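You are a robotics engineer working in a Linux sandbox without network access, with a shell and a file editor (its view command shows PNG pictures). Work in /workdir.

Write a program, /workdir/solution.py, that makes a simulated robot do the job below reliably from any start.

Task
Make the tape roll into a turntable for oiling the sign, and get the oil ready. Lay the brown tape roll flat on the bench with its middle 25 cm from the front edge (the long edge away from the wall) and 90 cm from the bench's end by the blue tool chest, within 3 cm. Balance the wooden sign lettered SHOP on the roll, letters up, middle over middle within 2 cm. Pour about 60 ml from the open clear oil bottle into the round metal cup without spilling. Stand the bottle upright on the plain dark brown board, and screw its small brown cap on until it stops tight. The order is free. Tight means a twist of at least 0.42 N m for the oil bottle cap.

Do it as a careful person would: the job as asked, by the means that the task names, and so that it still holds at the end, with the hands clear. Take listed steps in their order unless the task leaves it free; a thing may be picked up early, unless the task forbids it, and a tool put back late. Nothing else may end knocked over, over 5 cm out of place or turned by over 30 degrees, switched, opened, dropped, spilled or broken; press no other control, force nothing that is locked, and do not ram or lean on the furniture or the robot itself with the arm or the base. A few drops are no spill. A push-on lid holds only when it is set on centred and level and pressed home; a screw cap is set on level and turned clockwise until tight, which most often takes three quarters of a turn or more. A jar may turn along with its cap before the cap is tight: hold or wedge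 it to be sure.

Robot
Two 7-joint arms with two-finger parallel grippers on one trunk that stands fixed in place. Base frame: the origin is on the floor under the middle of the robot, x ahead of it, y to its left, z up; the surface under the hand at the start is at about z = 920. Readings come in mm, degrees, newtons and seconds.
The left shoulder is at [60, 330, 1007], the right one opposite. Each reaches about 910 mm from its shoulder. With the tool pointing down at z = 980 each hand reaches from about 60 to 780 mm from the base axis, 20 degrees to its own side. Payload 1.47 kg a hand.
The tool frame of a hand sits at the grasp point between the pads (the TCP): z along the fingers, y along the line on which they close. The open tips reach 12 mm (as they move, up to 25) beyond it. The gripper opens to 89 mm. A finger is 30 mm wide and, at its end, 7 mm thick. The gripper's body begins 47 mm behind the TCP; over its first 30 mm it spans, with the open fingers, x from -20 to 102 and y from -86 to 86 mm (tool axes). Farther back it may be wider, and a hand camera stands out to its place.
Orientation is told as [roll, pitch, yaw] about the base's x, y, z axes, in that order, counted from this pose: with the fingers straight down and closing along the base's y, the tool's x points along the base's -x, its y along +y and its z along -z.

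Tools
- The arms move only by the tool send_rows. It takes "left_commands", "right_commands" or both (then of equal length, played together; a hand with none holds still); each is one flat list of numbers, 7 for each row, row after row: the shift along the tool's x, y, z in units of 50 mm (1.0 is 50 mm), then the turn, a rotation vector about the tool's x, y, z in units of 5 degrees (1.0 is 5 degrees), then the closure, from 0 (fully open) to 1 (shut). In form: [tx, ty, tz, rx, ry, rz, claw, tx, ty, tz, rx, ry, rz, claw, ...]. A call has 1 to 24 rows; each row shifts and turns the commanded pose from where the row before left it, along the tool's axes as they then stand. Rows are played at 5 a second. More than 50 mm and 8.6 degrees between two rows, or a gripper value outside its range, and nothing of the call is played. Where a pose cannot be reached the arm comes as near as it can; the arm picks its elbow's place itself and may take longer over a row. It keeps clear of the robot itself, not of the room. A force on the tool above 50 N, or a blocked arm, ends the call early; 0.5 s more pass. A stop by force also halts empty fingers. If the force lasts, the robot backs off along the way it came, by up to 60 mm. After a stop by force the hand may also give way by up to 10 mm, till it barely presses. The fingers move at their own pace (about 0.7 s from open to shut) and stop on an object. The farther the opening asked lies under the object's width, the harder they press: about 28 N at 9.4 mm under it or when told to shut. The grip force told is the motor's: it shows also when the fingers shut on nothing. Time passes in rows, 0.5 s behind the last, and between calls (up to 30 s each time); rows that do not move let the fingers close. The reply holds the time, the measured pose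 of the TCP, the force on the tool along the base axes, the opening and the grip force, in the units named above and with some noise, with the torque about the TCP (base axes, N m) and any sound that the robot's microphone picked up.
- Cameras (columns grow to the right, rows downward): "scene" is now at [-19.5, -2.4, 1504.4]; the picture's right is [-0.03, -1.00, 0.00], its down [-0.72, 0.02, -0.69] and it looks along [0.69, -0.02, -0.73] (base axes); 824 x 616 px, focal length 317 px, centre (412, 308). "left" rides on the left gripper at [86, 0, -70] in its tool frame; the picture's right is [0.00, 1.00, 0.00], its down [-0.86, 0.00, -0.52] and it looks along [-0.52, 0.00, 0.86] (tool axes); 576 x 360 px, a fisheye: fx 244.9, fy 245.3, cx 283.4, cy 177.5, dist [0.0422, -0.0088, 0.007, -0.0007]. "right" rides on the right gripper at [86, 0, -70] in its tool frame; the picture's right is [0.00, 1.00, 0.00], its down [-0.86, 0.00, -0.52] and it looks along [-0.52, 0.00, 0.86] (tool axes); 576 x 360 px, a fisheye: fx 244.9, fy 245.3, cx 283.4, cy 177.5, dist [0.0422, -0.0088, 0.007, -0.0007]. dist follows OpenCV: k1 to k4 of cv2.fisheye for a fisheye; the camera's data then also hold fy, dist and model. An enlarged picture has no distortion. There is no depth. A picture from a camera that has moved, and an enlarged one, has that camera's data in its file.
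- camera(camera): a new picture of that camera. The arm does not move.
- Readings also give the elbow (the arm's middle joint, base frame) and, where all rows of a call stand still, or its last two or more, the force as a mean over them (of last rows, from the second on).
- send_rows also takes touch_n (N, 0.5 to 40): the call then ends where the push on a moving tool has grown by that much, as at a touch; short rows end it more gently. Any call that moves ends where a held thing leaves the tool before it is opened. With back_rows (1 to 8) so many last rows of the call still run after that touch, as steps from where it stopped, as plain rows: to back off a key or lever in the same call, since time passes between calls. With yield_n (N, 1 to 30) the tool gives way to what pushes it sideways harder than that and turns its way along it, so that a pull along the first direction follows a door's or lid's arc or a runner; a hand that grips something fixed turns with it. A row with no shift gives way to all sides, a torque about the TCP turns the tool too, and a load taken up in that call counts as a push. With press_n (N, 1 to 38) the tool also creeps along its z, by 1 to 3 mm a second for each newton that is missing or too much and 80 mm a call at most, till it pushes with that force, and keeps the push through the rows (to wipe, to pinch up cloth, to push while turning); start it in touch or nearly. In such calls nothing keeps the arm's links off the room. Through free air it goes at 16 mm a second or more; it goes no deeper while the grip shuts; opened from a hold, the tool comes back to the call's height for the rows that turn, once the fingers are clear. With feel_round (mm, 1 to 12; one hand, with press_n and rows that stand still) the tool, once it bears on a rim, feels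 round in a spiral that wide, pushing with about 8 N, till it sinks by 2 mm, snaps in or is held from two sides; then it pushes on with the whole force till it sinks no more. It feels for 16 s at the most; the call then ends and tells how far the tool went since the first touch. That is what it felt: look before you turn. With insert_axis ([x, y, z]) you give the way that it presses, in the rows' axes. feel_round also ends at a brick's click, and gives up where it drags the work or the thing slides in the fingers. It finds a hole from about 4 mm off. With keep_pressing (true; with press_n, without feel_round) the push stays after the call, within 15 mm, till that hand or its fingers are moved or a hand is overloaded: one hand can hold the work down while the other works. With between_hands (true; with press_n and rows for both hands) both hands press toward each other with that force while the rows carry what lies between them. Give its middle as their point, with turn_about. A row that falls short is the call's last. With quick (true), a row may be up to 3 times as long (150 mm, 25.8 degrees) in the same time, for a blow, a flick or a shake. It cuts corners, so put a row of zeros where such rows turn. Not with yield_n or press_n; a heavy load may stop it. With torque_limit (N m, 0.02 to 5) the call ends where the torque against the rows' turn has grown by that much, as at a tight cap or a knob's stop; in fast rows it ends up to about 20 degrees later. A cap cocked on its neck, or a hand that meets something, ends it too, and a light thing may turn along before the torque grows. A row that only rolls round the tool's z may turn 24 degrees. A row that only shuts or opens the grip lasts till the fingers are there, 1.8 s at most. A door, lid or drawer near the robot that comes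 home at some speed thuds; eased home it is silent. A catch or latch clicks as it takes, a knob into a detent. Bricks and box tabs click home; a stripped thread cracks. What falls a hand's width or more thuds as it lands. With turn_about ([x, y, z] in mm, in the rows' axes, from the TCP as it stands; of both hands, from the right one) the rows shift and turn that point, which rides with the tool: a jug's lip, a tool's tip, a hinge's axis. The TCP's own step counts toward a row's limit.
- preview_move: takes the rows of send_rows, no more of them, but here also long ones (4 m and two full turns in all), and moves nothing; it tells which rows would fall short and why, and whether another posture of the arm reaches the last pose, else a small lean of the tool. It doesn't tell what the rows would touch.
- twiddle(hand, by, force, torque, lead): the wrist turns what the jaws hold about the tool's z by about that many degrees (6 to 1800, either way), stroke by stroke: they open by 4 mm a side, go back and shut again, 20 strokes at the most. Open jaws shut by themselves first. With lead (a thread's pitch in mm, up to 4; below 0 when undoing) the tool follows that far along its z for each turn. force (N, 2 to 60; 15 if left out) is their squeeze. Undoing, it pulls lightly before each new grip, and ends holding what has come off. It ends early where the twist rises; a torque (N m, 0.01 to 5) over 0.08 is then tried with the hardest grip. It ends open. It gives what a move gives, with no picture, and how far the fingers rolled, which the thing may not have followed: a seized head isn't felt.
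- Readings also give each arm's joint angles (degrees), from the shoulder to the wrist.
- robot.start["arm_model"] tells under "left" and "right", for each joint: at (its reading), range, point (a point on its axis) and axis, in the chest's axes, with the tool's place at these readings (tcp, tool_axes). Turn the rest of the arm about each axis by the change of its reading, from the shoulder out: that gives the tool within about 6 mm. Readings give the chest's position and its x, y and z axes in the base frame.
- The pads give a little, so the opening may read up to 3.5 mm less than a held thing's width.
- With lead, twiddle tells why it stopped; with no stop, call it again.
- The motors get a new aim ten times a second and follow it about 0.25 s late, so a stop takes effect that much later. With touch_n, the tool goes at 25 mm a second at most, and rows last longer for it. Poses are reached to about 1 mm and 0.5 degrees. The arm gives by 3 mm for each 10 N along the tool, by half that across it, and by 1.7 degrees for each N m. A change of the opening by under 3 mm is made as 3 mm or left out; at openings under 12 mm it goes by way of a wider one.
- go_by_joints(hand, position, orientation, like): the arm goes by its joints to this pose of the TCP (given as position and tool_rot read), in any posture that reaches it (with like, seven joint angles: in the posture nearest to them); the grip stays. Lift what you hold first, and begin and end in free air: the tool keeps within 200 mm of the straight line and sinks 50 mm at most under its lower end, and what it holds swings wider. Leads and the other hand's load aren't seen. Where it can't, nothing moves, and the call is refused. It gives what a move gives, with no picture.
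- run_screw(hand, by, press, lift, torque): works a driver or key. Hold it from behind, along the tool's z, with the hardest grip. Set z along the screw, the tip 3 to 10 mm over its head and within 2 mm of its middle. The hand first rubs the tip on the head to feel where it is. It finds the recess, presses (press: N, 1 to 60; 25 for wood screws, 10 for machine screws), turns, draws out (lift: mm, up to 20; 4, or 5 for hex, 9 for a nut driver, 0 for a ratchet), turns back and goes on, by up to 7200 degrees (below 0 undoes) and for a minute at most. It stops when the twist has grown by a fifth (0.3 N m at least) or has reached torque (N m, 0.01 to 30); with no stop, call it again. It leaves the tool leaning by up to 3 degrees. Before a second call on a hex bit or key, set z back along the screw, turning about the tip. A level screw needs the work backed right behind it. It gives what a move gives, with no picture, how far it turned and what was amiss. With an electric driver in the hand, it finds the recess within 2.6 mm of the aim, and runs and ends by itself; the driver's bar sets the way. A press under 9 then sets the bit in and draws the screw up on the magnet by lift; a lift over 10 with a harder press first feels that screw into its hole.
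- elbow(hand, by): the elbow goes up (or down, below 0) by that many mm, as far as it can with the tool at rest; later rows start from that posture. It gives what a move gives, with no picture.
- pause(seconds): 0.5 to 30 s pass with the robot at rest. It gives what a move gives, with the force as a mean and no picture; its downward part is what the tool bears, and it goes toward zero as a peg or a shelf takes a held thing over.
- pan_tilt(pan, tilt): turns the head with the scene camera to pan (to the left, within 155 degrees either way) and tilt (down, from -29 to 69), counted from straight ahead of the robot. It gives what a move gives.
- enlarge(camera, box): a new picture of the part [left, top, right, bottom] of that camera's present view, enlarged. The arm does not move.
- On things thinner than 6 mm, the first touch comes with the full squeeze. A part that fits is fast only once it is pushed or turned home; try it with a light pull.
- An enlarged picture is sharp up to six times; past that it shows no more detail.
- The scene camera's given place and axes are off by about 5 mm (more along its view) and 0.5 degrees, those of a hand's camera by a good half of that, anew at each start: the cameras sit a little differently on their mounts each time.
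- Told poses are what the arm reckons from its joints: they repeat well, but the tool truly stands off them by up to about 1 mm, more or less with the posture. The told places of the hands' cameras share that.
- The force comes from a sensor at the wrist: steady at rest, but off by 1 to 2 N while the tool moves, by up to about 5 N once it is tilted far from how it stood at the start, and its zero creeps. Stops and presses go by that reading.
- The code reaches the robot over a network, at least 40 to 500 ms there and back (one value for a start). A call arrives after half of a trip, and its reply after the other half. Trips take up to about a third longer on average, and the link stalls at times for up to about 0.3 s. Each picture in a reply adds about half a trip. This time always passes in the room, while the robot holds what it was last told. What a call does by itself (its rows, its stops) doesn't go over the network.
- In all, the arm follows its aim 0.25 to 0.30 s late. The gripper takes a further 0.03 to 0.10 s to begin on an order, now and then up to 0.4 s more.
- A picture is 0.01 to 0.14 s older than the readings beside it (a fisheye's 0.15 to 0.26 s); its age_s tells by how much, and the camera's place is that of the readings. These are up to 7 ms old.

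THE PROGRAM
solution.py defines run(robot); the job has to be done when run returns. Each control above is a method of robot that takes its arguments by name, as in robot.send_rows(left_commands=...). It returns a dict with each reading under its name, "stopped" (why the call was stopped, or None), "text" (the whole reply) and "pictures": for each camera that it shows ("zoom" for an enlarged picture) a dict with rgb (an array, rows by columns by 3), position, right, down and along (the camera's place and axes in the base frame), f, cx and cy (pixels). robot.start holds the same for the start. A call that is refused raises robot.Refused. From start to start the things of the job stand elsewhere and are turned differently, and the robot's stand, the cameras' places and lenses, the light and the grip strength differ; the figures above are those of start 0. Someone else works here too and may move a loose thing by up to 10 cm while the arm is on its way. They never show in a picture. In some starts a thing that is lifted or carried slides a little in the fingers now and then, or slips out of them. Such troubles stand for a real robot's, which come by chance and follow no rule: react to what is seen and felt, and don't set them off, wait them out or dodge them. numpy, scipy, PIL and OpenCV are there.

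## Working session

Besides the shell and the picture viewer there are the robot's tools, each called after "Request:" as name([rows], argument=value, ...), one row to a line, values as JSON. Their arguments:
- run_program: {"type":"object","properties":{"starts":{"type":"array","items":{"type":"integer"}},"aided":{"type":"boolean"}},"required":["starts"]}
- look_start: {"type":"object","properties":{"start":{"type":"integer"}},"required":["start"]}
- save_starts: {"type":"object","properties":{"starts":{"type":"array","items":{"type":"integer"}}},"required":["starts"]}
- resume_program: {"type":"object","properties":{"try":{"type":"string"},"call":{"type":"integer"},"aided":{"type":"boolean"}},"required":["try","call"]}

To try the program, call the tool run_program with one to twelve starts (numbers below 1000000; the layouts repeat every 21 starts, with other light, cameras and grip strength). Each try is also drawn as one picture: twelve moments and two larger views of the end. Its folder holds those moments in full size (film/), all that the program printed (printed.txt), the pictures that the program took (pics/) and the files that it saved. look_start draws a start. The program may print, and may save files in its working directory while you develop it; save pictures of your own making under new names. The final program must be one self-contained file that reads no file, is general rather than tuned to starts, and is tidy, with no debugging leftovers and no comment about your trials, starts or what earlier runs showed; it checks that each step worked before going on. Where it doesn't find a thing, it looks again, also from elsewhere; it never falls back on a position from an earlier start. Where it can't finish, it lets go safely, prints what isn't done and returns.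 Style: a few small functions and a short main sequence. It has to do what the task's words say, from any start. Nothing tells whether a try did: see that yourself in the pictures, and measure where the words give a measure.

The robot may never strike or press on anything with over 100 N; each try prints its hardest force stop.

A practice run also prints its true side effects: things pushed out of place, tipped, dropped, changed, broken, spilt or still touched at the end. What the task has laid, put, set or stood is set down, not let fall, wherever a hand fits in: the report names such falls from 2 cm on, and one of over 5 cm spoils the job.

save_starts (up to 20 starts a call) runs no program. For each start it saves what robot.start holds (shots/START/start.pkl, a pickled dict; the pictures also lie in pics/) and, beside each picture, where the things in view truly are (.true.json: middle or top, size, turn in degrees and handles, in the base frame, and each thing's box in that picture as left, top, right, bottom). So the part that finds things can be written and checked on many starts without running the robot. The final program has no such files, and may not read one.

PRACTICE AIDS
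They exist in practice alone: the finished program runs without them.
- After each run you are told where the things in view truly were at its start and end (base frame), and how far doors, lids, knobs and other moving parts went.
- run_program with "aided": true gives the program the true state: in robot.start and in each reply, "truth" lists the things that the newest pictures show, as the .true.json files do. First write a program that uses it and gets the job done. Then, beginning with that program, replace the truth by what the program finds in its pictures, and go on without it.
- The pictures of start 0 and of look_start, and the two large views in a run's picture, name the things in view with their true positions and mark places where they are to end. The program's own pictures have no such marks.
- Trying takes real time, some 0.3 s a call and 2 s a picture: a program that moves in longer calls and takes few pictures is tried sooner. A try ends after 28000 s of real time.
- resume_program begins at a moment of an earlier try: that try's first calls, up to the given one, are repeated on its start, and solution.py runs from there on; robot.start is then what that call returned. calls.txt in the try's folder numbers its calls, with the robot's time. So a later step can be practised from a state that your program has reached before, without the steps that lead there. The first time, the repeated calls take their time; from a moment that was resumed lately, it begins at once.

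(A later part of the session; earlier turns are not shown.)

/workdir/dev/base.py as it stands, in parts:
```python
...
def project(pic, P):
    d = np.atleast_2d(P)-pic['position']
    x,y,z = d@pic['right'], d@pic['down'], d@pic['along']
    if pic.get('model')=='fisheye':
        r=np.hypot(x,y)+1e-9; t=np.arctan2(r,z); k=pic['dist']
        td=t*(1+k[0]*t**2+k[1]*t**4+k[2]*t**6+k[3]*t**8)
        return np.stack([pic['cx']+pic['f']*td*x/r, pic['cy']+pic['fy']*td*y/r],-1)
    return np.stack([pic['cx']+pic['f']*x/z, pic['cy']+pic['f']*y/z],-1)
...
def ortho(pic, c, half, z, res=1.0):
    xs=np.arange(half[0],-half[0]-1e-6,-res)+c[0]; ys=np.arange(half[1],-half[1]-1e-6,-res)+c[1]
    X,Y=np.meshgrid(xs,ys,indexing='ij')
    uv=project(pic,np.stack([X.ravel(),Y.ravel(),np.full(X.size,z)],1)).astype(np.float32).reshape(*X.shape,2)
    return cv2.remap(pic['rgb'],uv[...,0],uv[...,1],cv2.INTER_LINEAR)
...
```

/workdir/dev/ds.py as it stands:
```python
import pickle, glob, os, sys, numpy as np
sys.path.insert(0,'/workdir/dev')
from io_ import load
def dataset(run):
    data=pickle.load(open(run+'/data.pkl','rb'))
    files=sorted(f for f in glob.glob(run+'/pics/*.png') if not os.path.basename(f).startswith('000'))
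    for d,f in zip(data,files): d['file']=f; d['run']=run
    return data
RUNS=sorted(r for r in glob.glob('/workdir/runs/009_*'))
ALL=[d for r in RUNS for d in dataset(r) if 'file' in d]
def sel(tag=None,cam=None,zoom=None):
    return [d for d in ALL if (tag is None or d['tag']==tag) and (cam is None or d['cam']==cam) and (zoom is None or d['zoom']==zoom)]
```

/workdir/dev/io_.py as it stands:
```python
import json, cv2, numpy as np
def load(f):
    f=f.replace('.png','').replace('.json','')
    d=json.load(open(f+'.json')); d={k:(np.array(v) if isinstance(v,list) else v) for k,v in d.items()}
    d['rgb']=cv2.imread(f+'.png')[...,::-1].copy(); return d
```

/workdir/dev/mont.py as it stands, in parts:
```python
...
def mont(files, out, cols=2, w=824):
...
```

View /tmp/m.png

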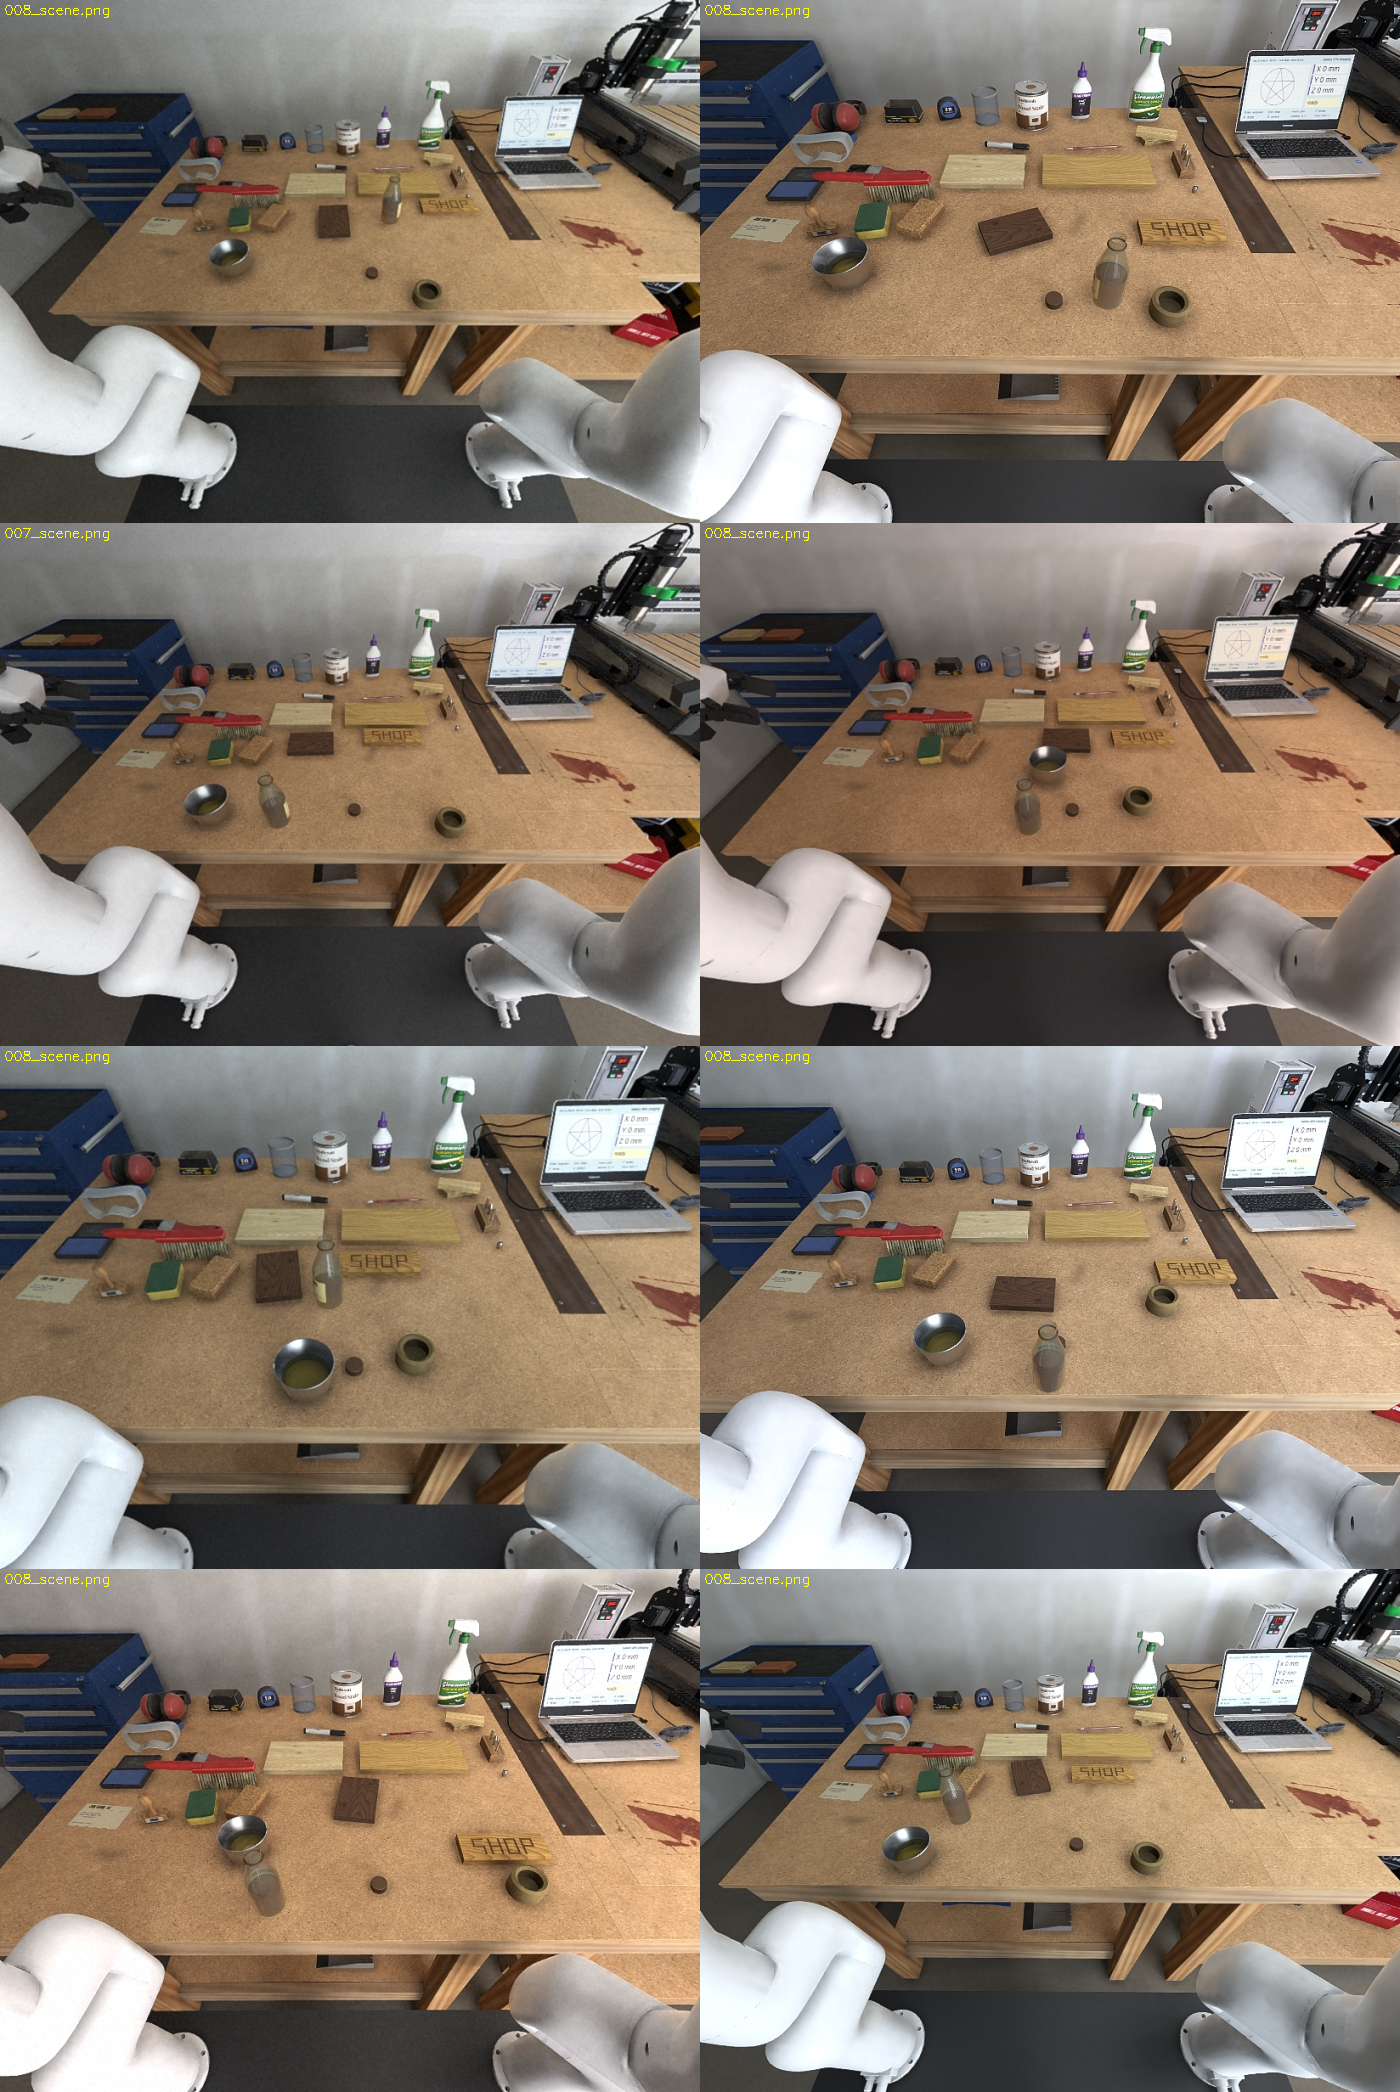

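```bash
cd /workdir; python -c "
import sys; sys.path.insert(0,'dev')
from ds import *; from mont import mont
import cv2
ims=[]
for r in RUNS[1:]:
    D=dataset(r)
    for t in ('level0','level1','cup0','cup1'):
        d=[x for x in D if x['tag']==t][0]; im=cv2.imread(d['file'])[:,104:720].copy(); cv2.putText(im,r[-7:]+t,(5,40),0,1.2,(0,255,255),2); ims.append(im)
mont(ims[:16],'/tmp/m.png',4,350)
mont(ims[16:],'/tmp/m2.png',4,350)
"
```

```text
(no output)
```

View /tmp/m.png

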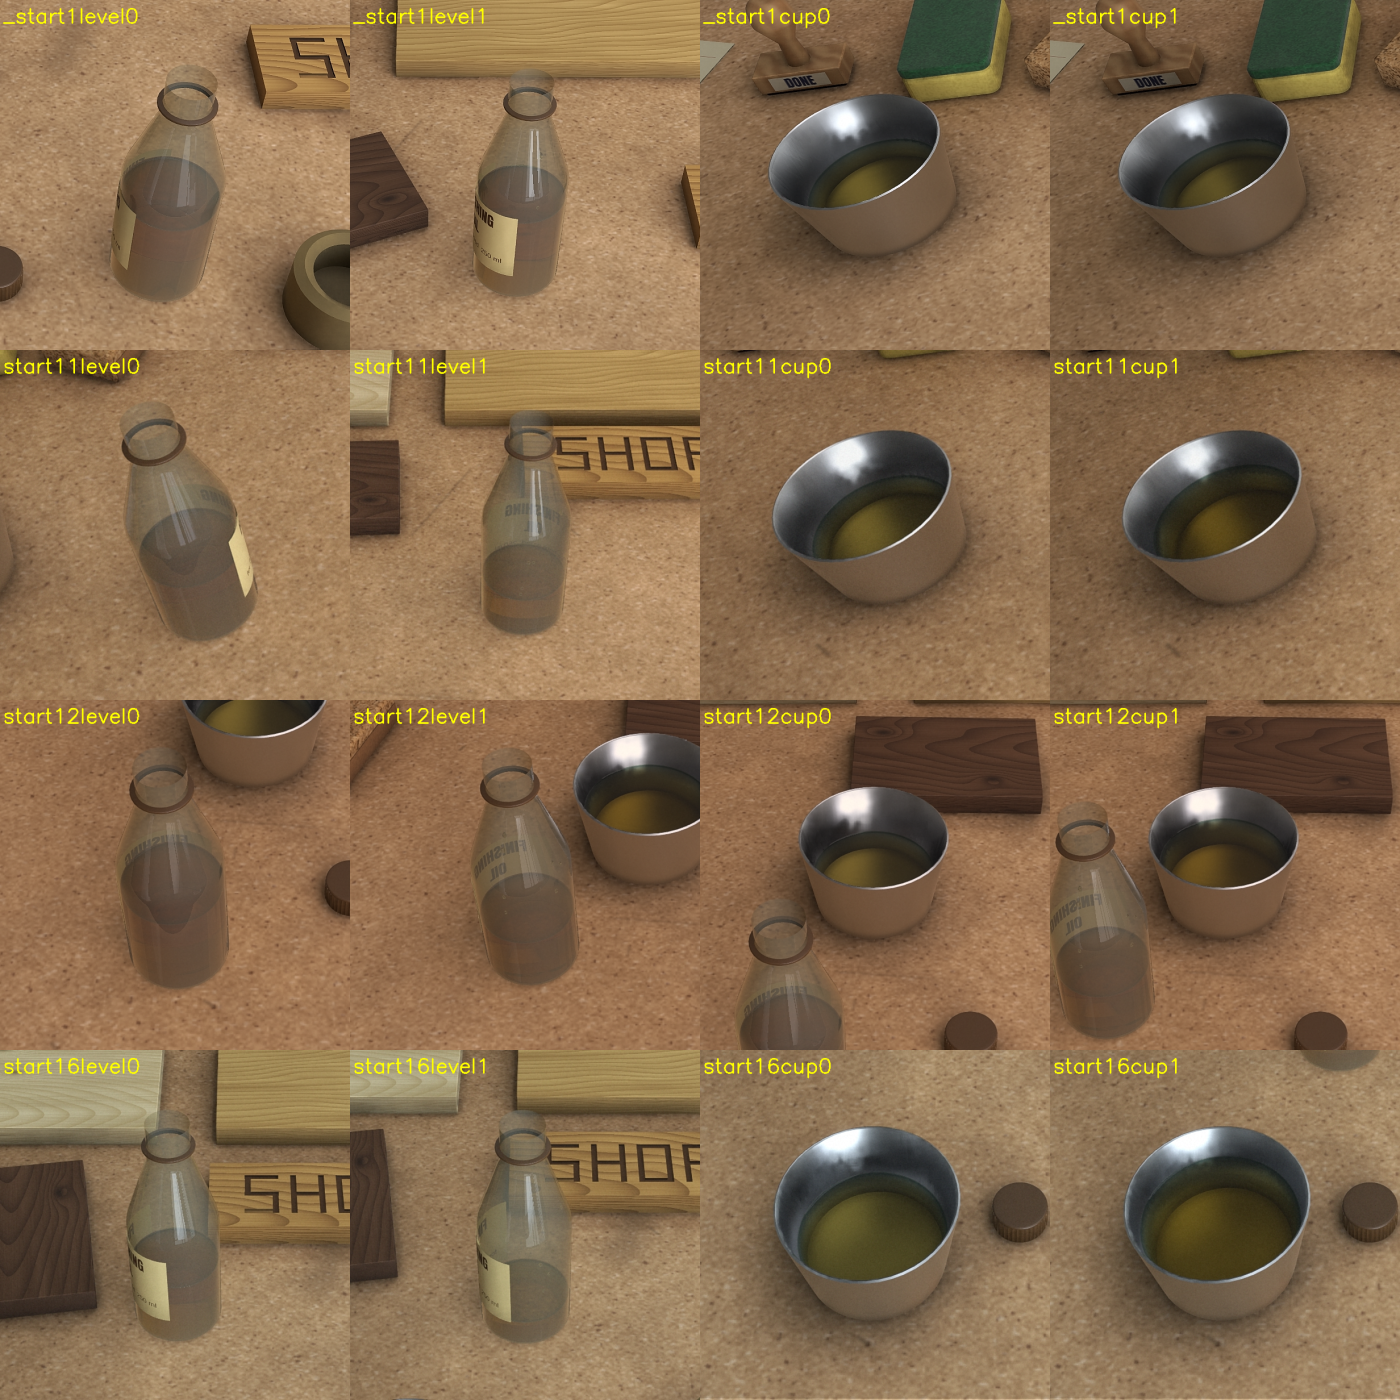

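View /tmp/m2.png

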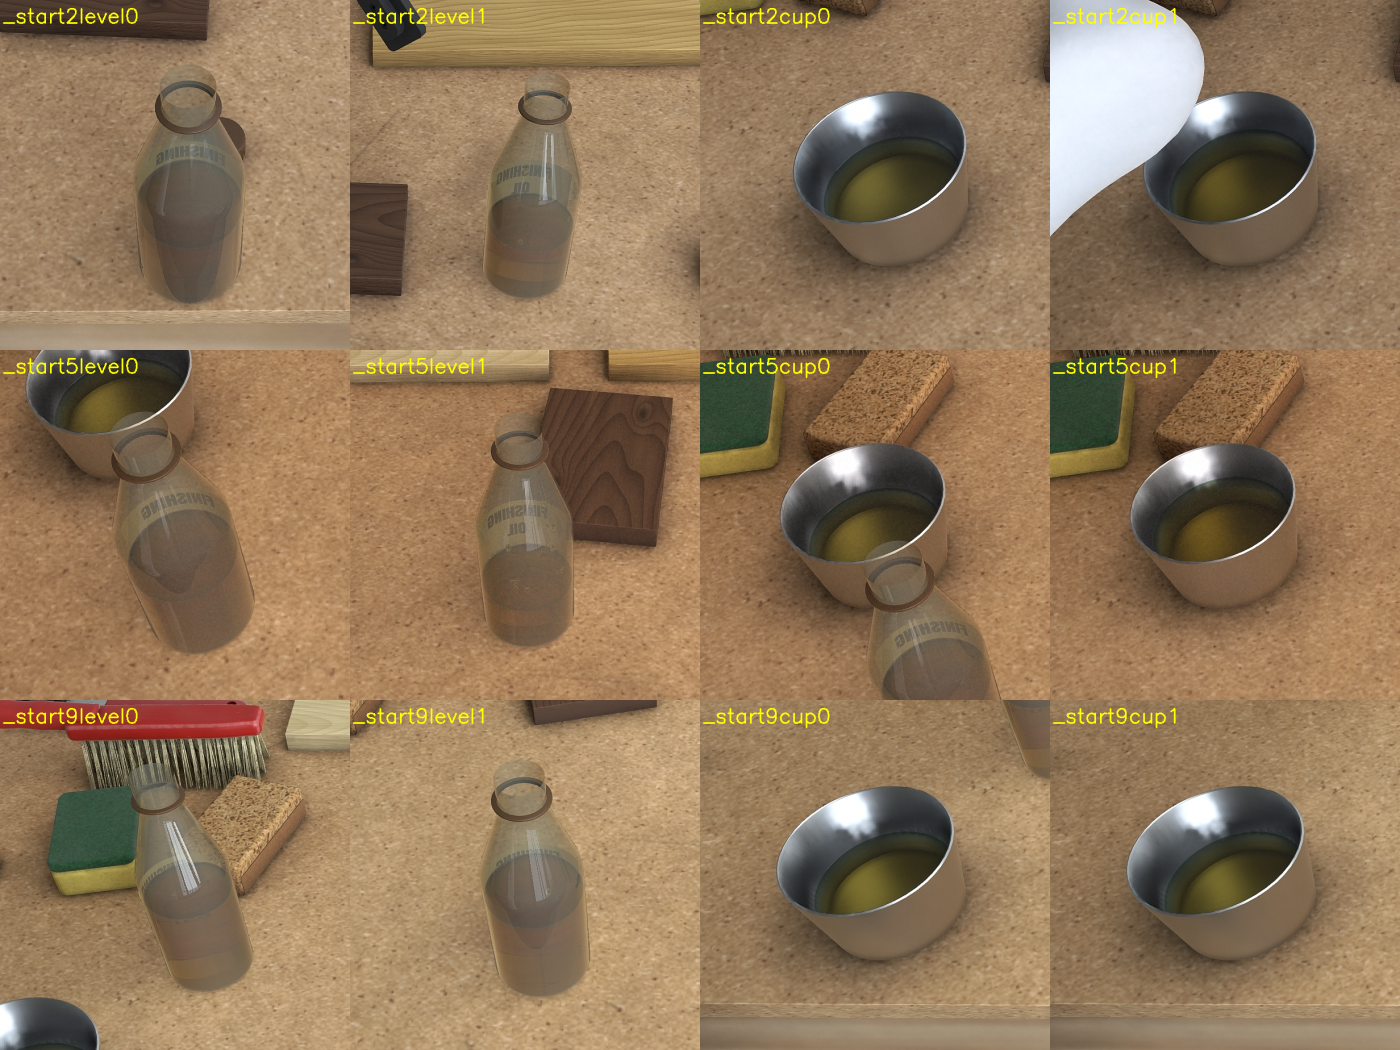

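```bash
cd /workdir; python -c "
import sys; sys.path.insert(0,'dev')
from ds import *; from mont import mont
import cv2
ims=[]
for r in RUNS[2:7]:
    D=dataset(r)
    for t in ('bottle near','bottle front','held0','at cup'):
        d=[x for x in D if x['tag']==t][0]; im=cv2.imread(d['file']).copy(); cv2.putText(im,r[-7:]+t,(5,30),0,.8,(0,255,255),2); ims.append(im)
mont(ims,'/tmp/m.png',4,420)
"
```

```text
(no output)
```

View /tmp/m.png

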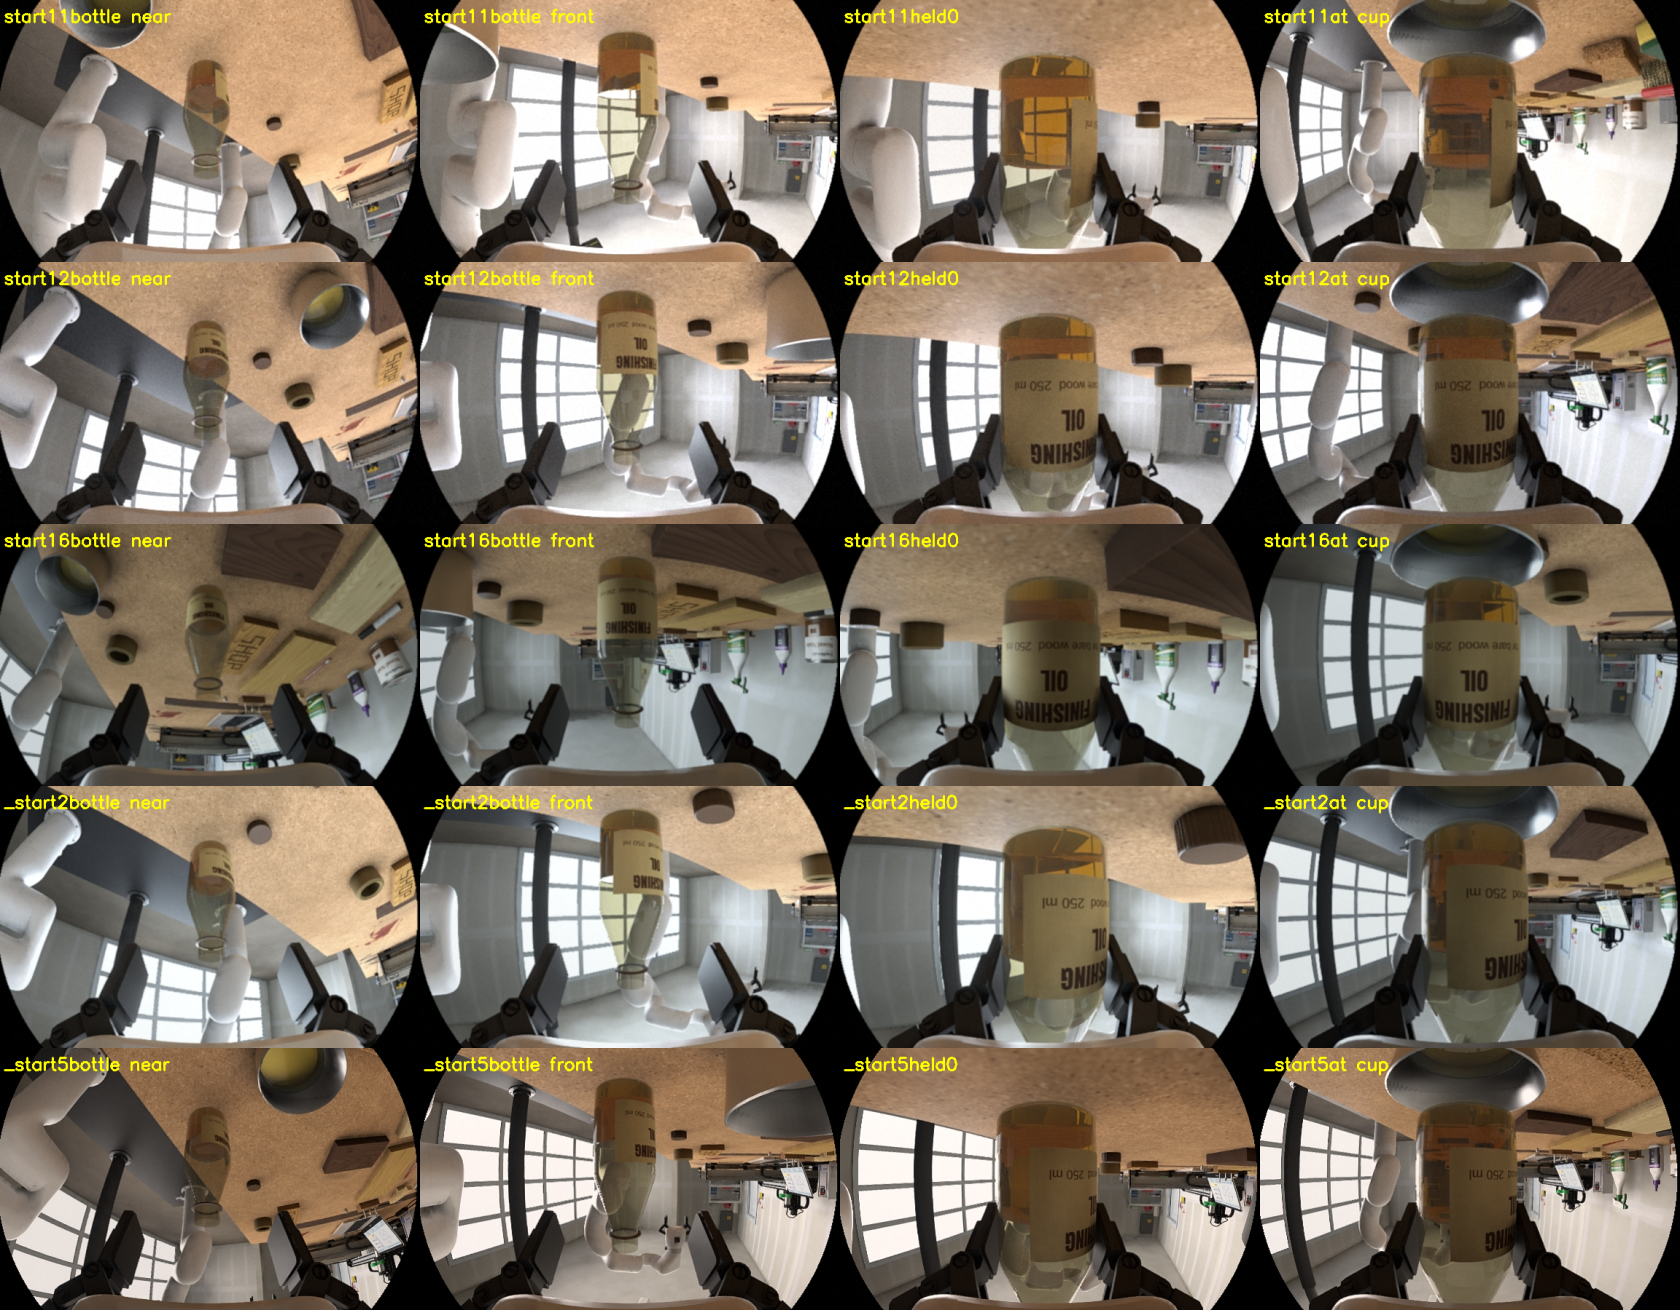

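```bash
cd /workdir; python -c "
import sys; sys.path.insert(0,'dev')
from ds import *; from mont import mont; from base import *
import cv2
ims=[]
for d in sel('corner','left'):
    pic=load(d['file']); top=d['bench']['top']; c=np.array([top[0]-485,top[1]+630])
    im=ortho(pic,c+[60,-60],(130,130),920,.75)[...,::-1].copy()
    u=int((130-60)/.75); v=int((130+60)/.75)
    cv2.drawMarker(im,(u,v),(0,255,0),0,40,1); ims.append(im)
for t in ('at cup scene','ready scene'):
  for d in sel(t)[:8]:
    im=cv2.imread(d['file'])[:,104:720].copy(); cv2.putText(im,d['run'][-7:]+t,(5,40),0,1.2,(0,255,255),2); ims.append(im)
  ims.append(ims[-1]*0)
mont(ims,'/tmp/m.png',8,230)
"
```

```text
(no output)
```

View /tmp/m.png

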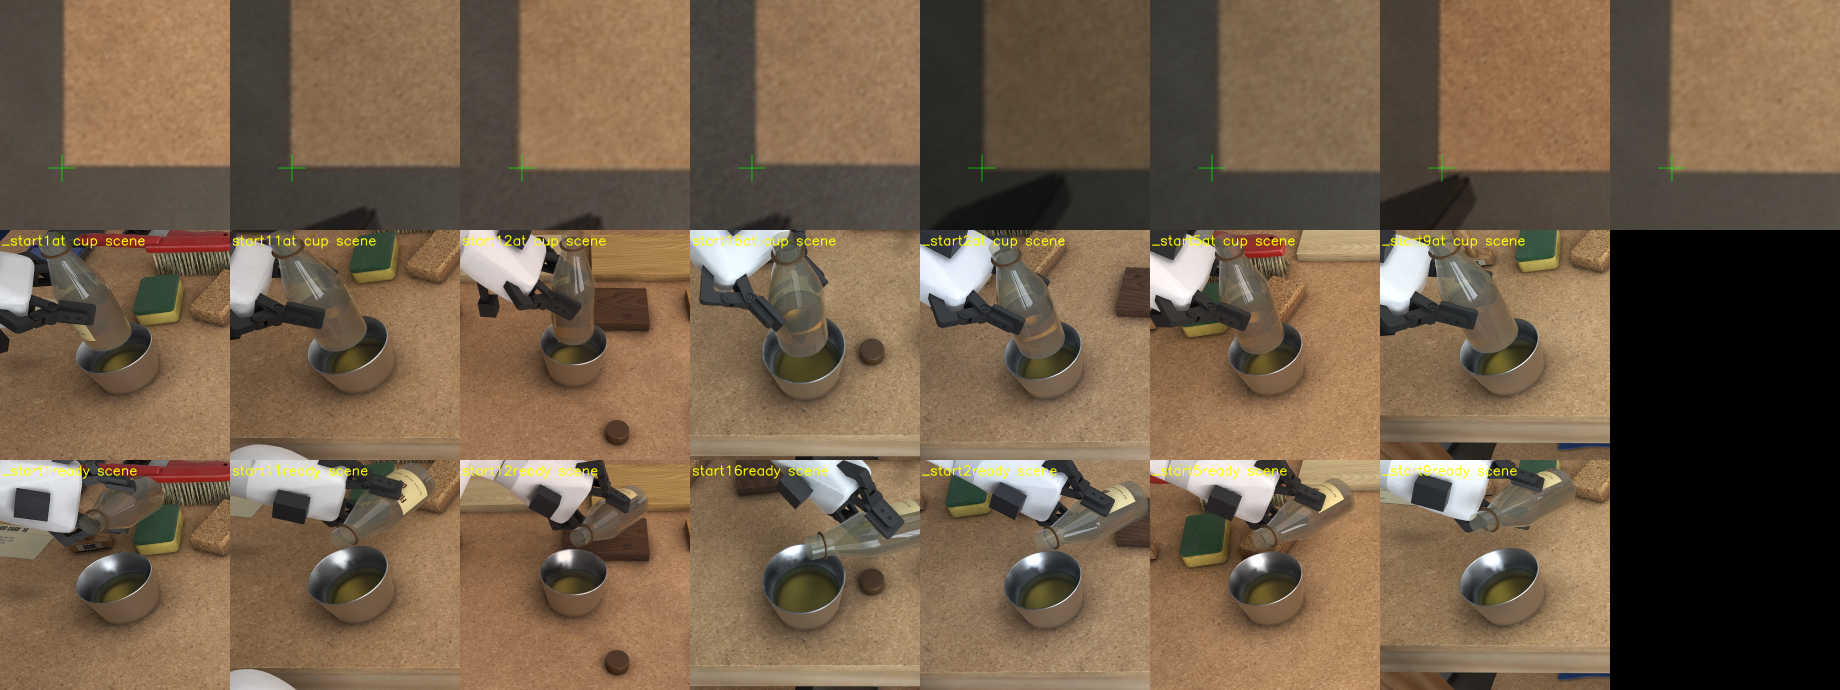

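```bash
cd /workdir; python -c "
import sys; sys.path.insert(0,'dev')
from ds import *; from mont import mont; from base import *
import cv2
H={'tape':35,'cap':16,'sign':18,'board':18,'cup':60,'bottle':153}
ims=[]
def o(d,n,half):
    pic=load(d['file']); c=np.array(d['truth'][n]['centre'])
    return cv2.resize(ortho(pic,c,(half,half),920+H[n],half/110)[...,::-1].copy(),(220,220))
for tag,n,half,zm in (('cap near','cap',40,0),('tape near','tape',60,0),('sign near','sign',110,0),('sign high','sign',110,0),('neck','bottle',40,0),('bottle look','bottle',50,0),('level0','bottle',50,1),('sign over','tape',110,0)):
    D=sel(tag,None,bool(zm))
    seen=set(); row=[]
    for d in D:
        if d['run'] in seen or 'start0' in d['run']: continue
        seen.add(d['run']); row.append(o(d,n,half))
    ims+=row[:7]
mont(ims,'/tmp/m.png',7,220)
"
```

```text
(no output)
```

View /tmp/m.png

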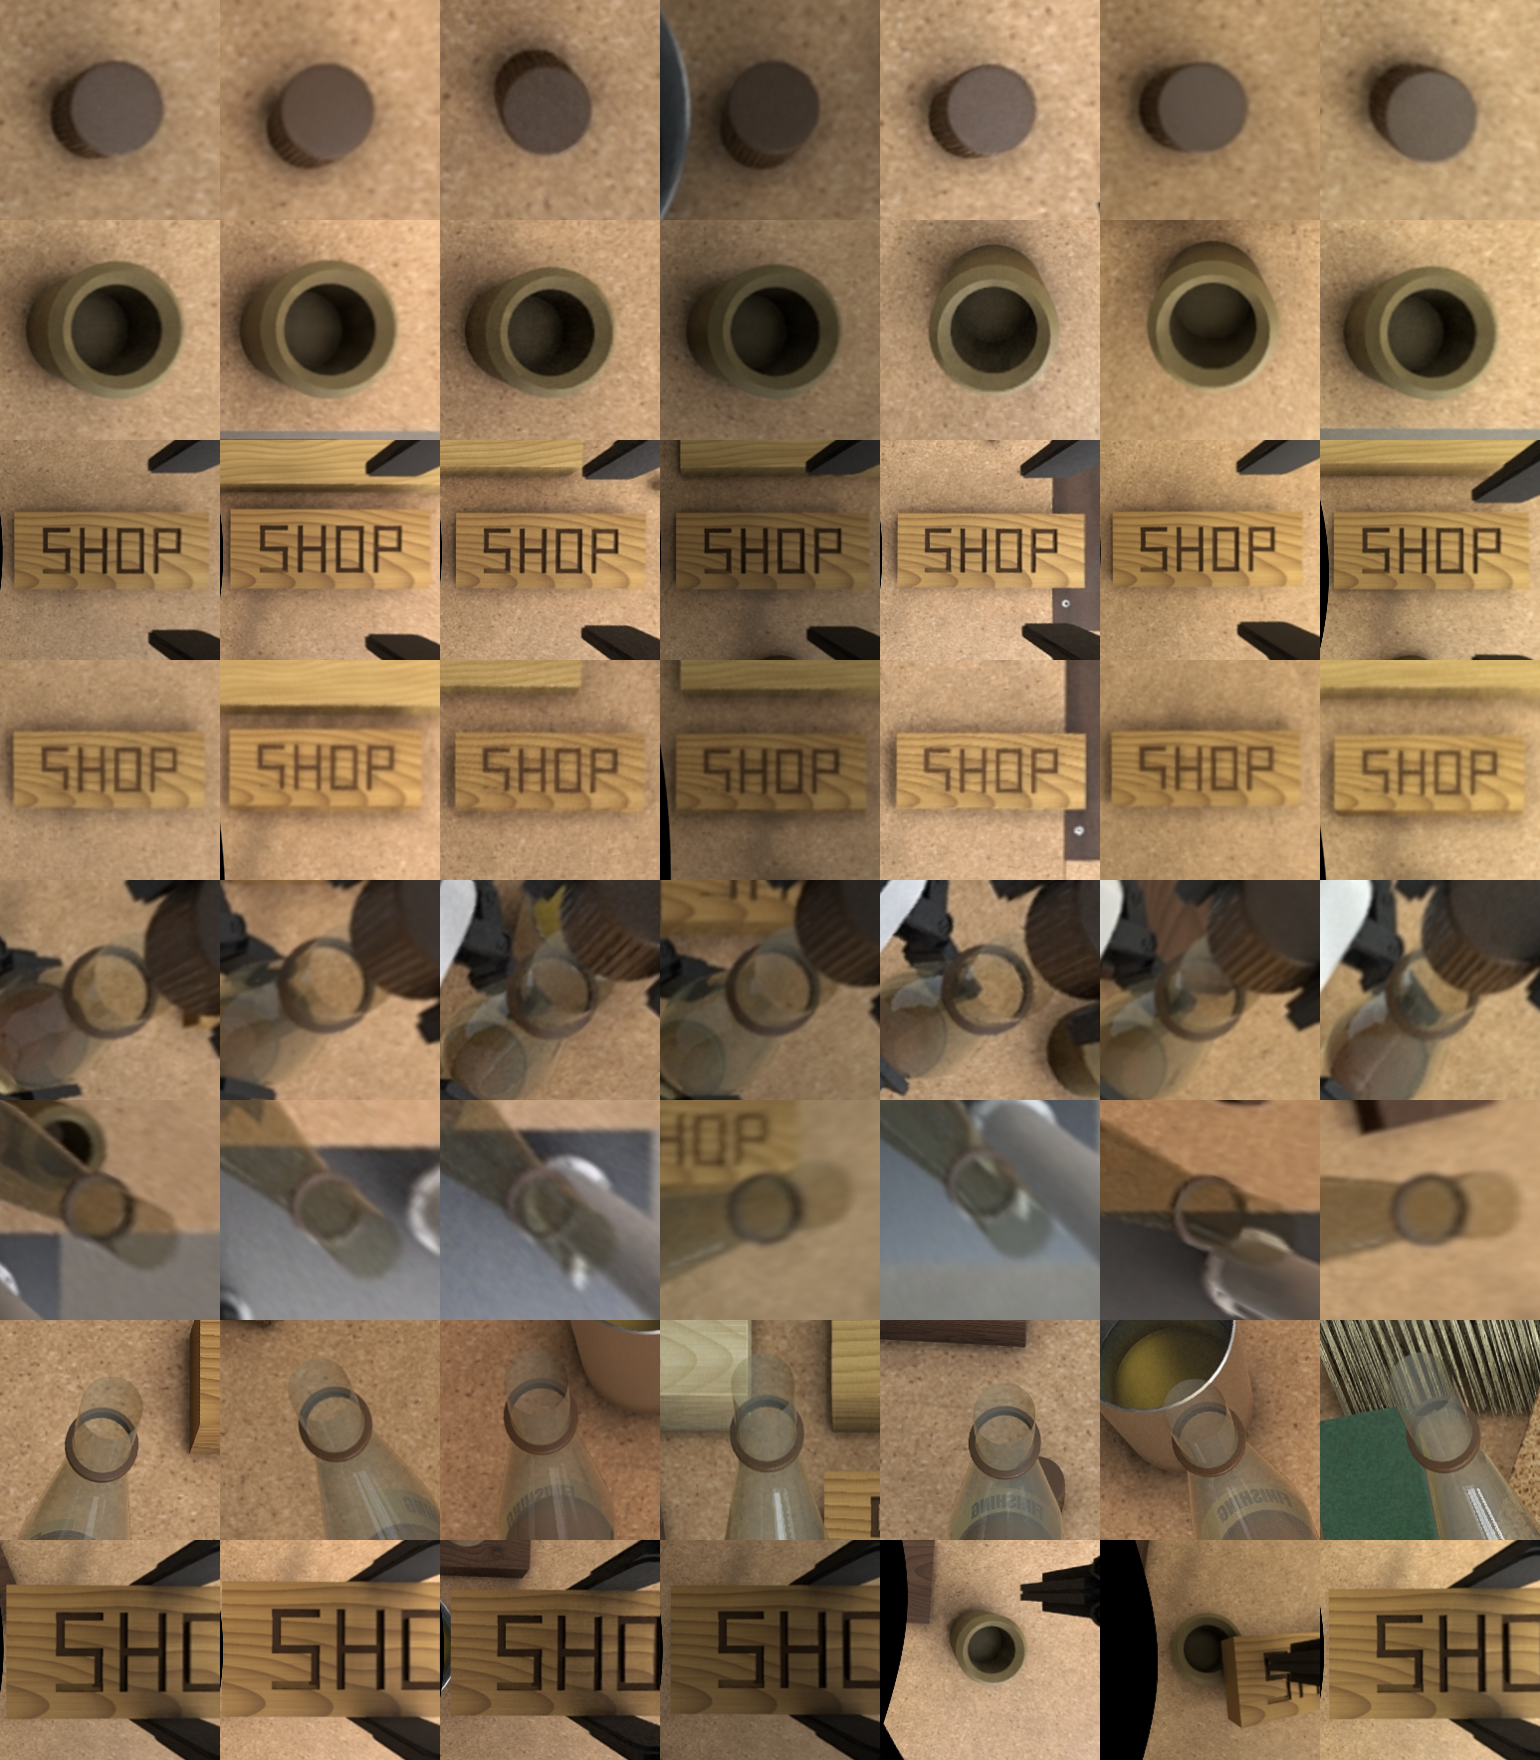

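```bash
cd /workdir; python -c "
import sys; sys.path.insert(0,'dev')
from ds import *; from mont import mont; from base import *
import cv2
ims=[]
for t in ('bottle front scene','board under','capped scene'):
  for d in sel(t)[:7]:
    im=cv2.imread(d['file'])[:,104:720].copy(); cv2.putText(im,d['run'][-7:]+t,(5,40),0,1.2,(0,255,255),2); ims.append(im)
mont(ims,'/tmp/m.png',7,230)
"
```

```text
(no output)
```

View /tmp/m.png

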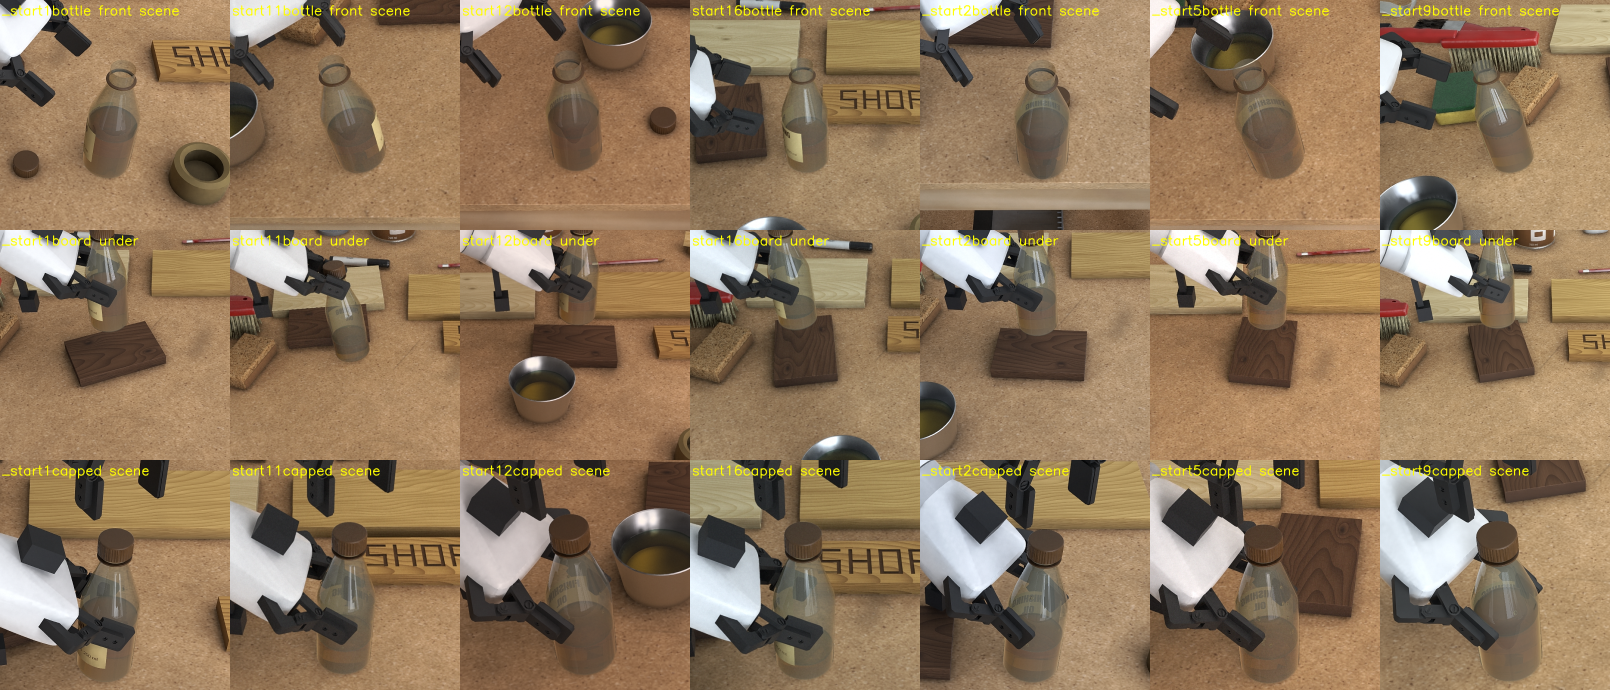

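```bash
cd /workdir; cat > dev/col.py <<'E'
import sys; sys.path.insert(0,'/workdir/dev')
from ds import *; from base import *
import cv2
def sample(pic,P):
    uv=project(pic,P); h,w=pic['rgb'].shape[:2]
    ok=(uv[:,0]>0)&(uv[:,0]<w-1)&(uv[:,1]>0)&(uv[:,1]<h-1)
    uv=uv[ok].round().astype(int); return np.log(pic['rgb'][uv[:,1],uv[:,0]]+4.)
def benchcol(pic):
    X,Y=np.meshgrid(np.arange(320,760,5),np.arange(-560,520,5)); return np.median(sample(pic,np.stack([X.ravel(),Y.ravel(),X.ravel()*0+920],1)),0)
def ann(c,z,r0,r1):
    r,a=np.meshgrid(np.linspace(r0,r1,6),np.linspace(0,6.28,60)); return np.stack([c[0]+r*np.cos(a),c[1]+r*np.sin(a),r*0+920+z],-1).reshape(-1,3)
M=np.array([[1/3,1/3,1/3],[1,-1,0],[0,1,-1]])
np.set_printoptions(precision=2,suppress=True,linewidth=200)
for n,z,r0,r1,tags in (('cap',16,0,8,('surveyR','cap near','cap high')),('tape',35,27,31,('surveyR','tape near','tape high')),('tape',35,0,14,('surveyR','tape near','tape high')),('board',18,0,35,('surveyL','cap high')),('sign',18,0,30,('surveyR','sign near','sign high')),('cup',60,0,42,('surveyL','cup0')),('bottle',50,0,22,('level0',))):
    for t in tags:
        V=[]
        for d in sel(t):
            pic=load(d['file']); s=sample(pic,ann(d['truth'][n]['centre'],z,r0,r1))
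            if len(s)>100: V.append(M@(np.median(s,0)-benchcol(pic)))
        V=np.array(V); print(n,r0,t,len(V),np.median(V,0),V.min(0),V.max(0))
print(np.array([M@benchcol(load(d['file'])) for t in ('surveyR','cap near') for d in sel(t)]).T)
E
python dev/col.py
```

```text
cap 0 surveyR 8 [-0.71  0.03 -0.07] [-0.73 -0.11 -0.12] [-0.31  0.05 -0.05]
cap 0 cap near 7 [-0.44 -0.03 -0.14] [-0.69 -0.07 -0.18] [-0.25  0.07 -0.04]
cap 0 cap high 7 [-0.4  -0.04 -0.18] [-0.55 -0.06 -0.21] [-0.31 -0.02 -0.14]
tape 27 surveyR 8 [-0.4  -0.06  0.06] [-0.53 -0.09  0.05] [-0.31 -0.05  0.09]
tape 27 tape near 7 [-0.6  -0.07  0.07] [-0.65 -0.09  0.06] [-0.43 -0.05  0.11]
tape 27 tape high 7 [-0.4  -0.06  0.09] [-0.56 -0.07  0.04] [-0.19 -0.06  0.1 ]
tape 0 surveyR 8 [-1.15 -0.07  0.04] [-1.65 -0.12 -0.  ] [-0.99 -0.02  0.15]
tape 0 tape near 7 [-1.35 -0.06  0.03] [-1.47 -0.09 -0.02] [-1.24 -0.05  0.05]
tape 0 tape high 7 [-1.01 -0.07  0.01] [-1.06 -0.09 -0.02] [-0.79 -0.05  0.02]
board 0 surveyL 8 [-0.64  0.07 -0.07] [-0.68  0.06 -0.08] [-0.59  0.09 -0.03]
board 0 cap high 5 [-0.69  0.08 -0.07] [-0.73  0.07 -0.09] [-0.68  0.08 -0.06]
sign 0 surveyR 8 [-0.2   0.06  0.19] [-0.32  0.05  0.15] [-0.14  0.09  0.24]
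sign 0 sign near 7 [-0.22  0.04  0.19] [-0.28  0.02  0.14] [-0.16  0.06  0.23]
sign 0 sign high 7 [-0.29  0.06  0.19] [-0.41  0.03  0.11] [-0.17  0.06  0.24]
cup 0 surveyL 8 [-0.78 -0.23 -0.1 ] [-0.82 -0.26 -0.24] [-0.4  -0.11  0.19]
cup 0 cup0 8 [-0.74 -0.23 -0.15] [-0.83 -0.26 -0.27] [-0.37 -0.12  0.22]
bottle 0 level0 8 [-0.38 -0.07 -0.16] [-0.44 -0.08 -0.18] [-0.14 -0.05 -0.14]
[[4.87 4.92 4.93 4.8  4.84 4.98 4.9  5.02 4.8  4.93 5.01 4.48 4.9  4.76 5.06]
 [0.2  0.22 0.22 0.29 0.19 0.18 0.26 0.18 0.22 0.23 0.2  0.21 0.08 0.17 0.18]
 [0.34 0.31 0.32 0.34 0.28 0.27 0.35 0.29 0.31 0.32 0.27 0.31 0.17 0.24 0.3 ]]
```

```bash
cd /workdir; python -c "
import sys; sys.path.insert(0,'dev')
from ds import *; from mont import mont; from base import *
import cv2
ims=[]
for d in sel('sign near')[:7]:
    pic=load(d['file']); c=np.array(d['truth']['sign']['centre'])
    ims.append(ortho(pic,c,(50,110),938,.2)[...,::-1].copy())
im=ims[2]
for x in range(0,1101,50): cv2.line(im,(x,0),(x,12),(0,255,0),1); cv2.putText(im,str(int((x-550)/5)),(x,24),0,.4,(0,255,0),1)
for y in range(0,501,50): cv2.line(im,(0,y),(12,y),(0,255,0),1); cv2.putText(im,str(int((250-y)/5)),(14,y+4),0,.4,(0,255,0),1)
cv2.imwrite('/tmp/m.png',im)
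"
```

```text
(no output)
```

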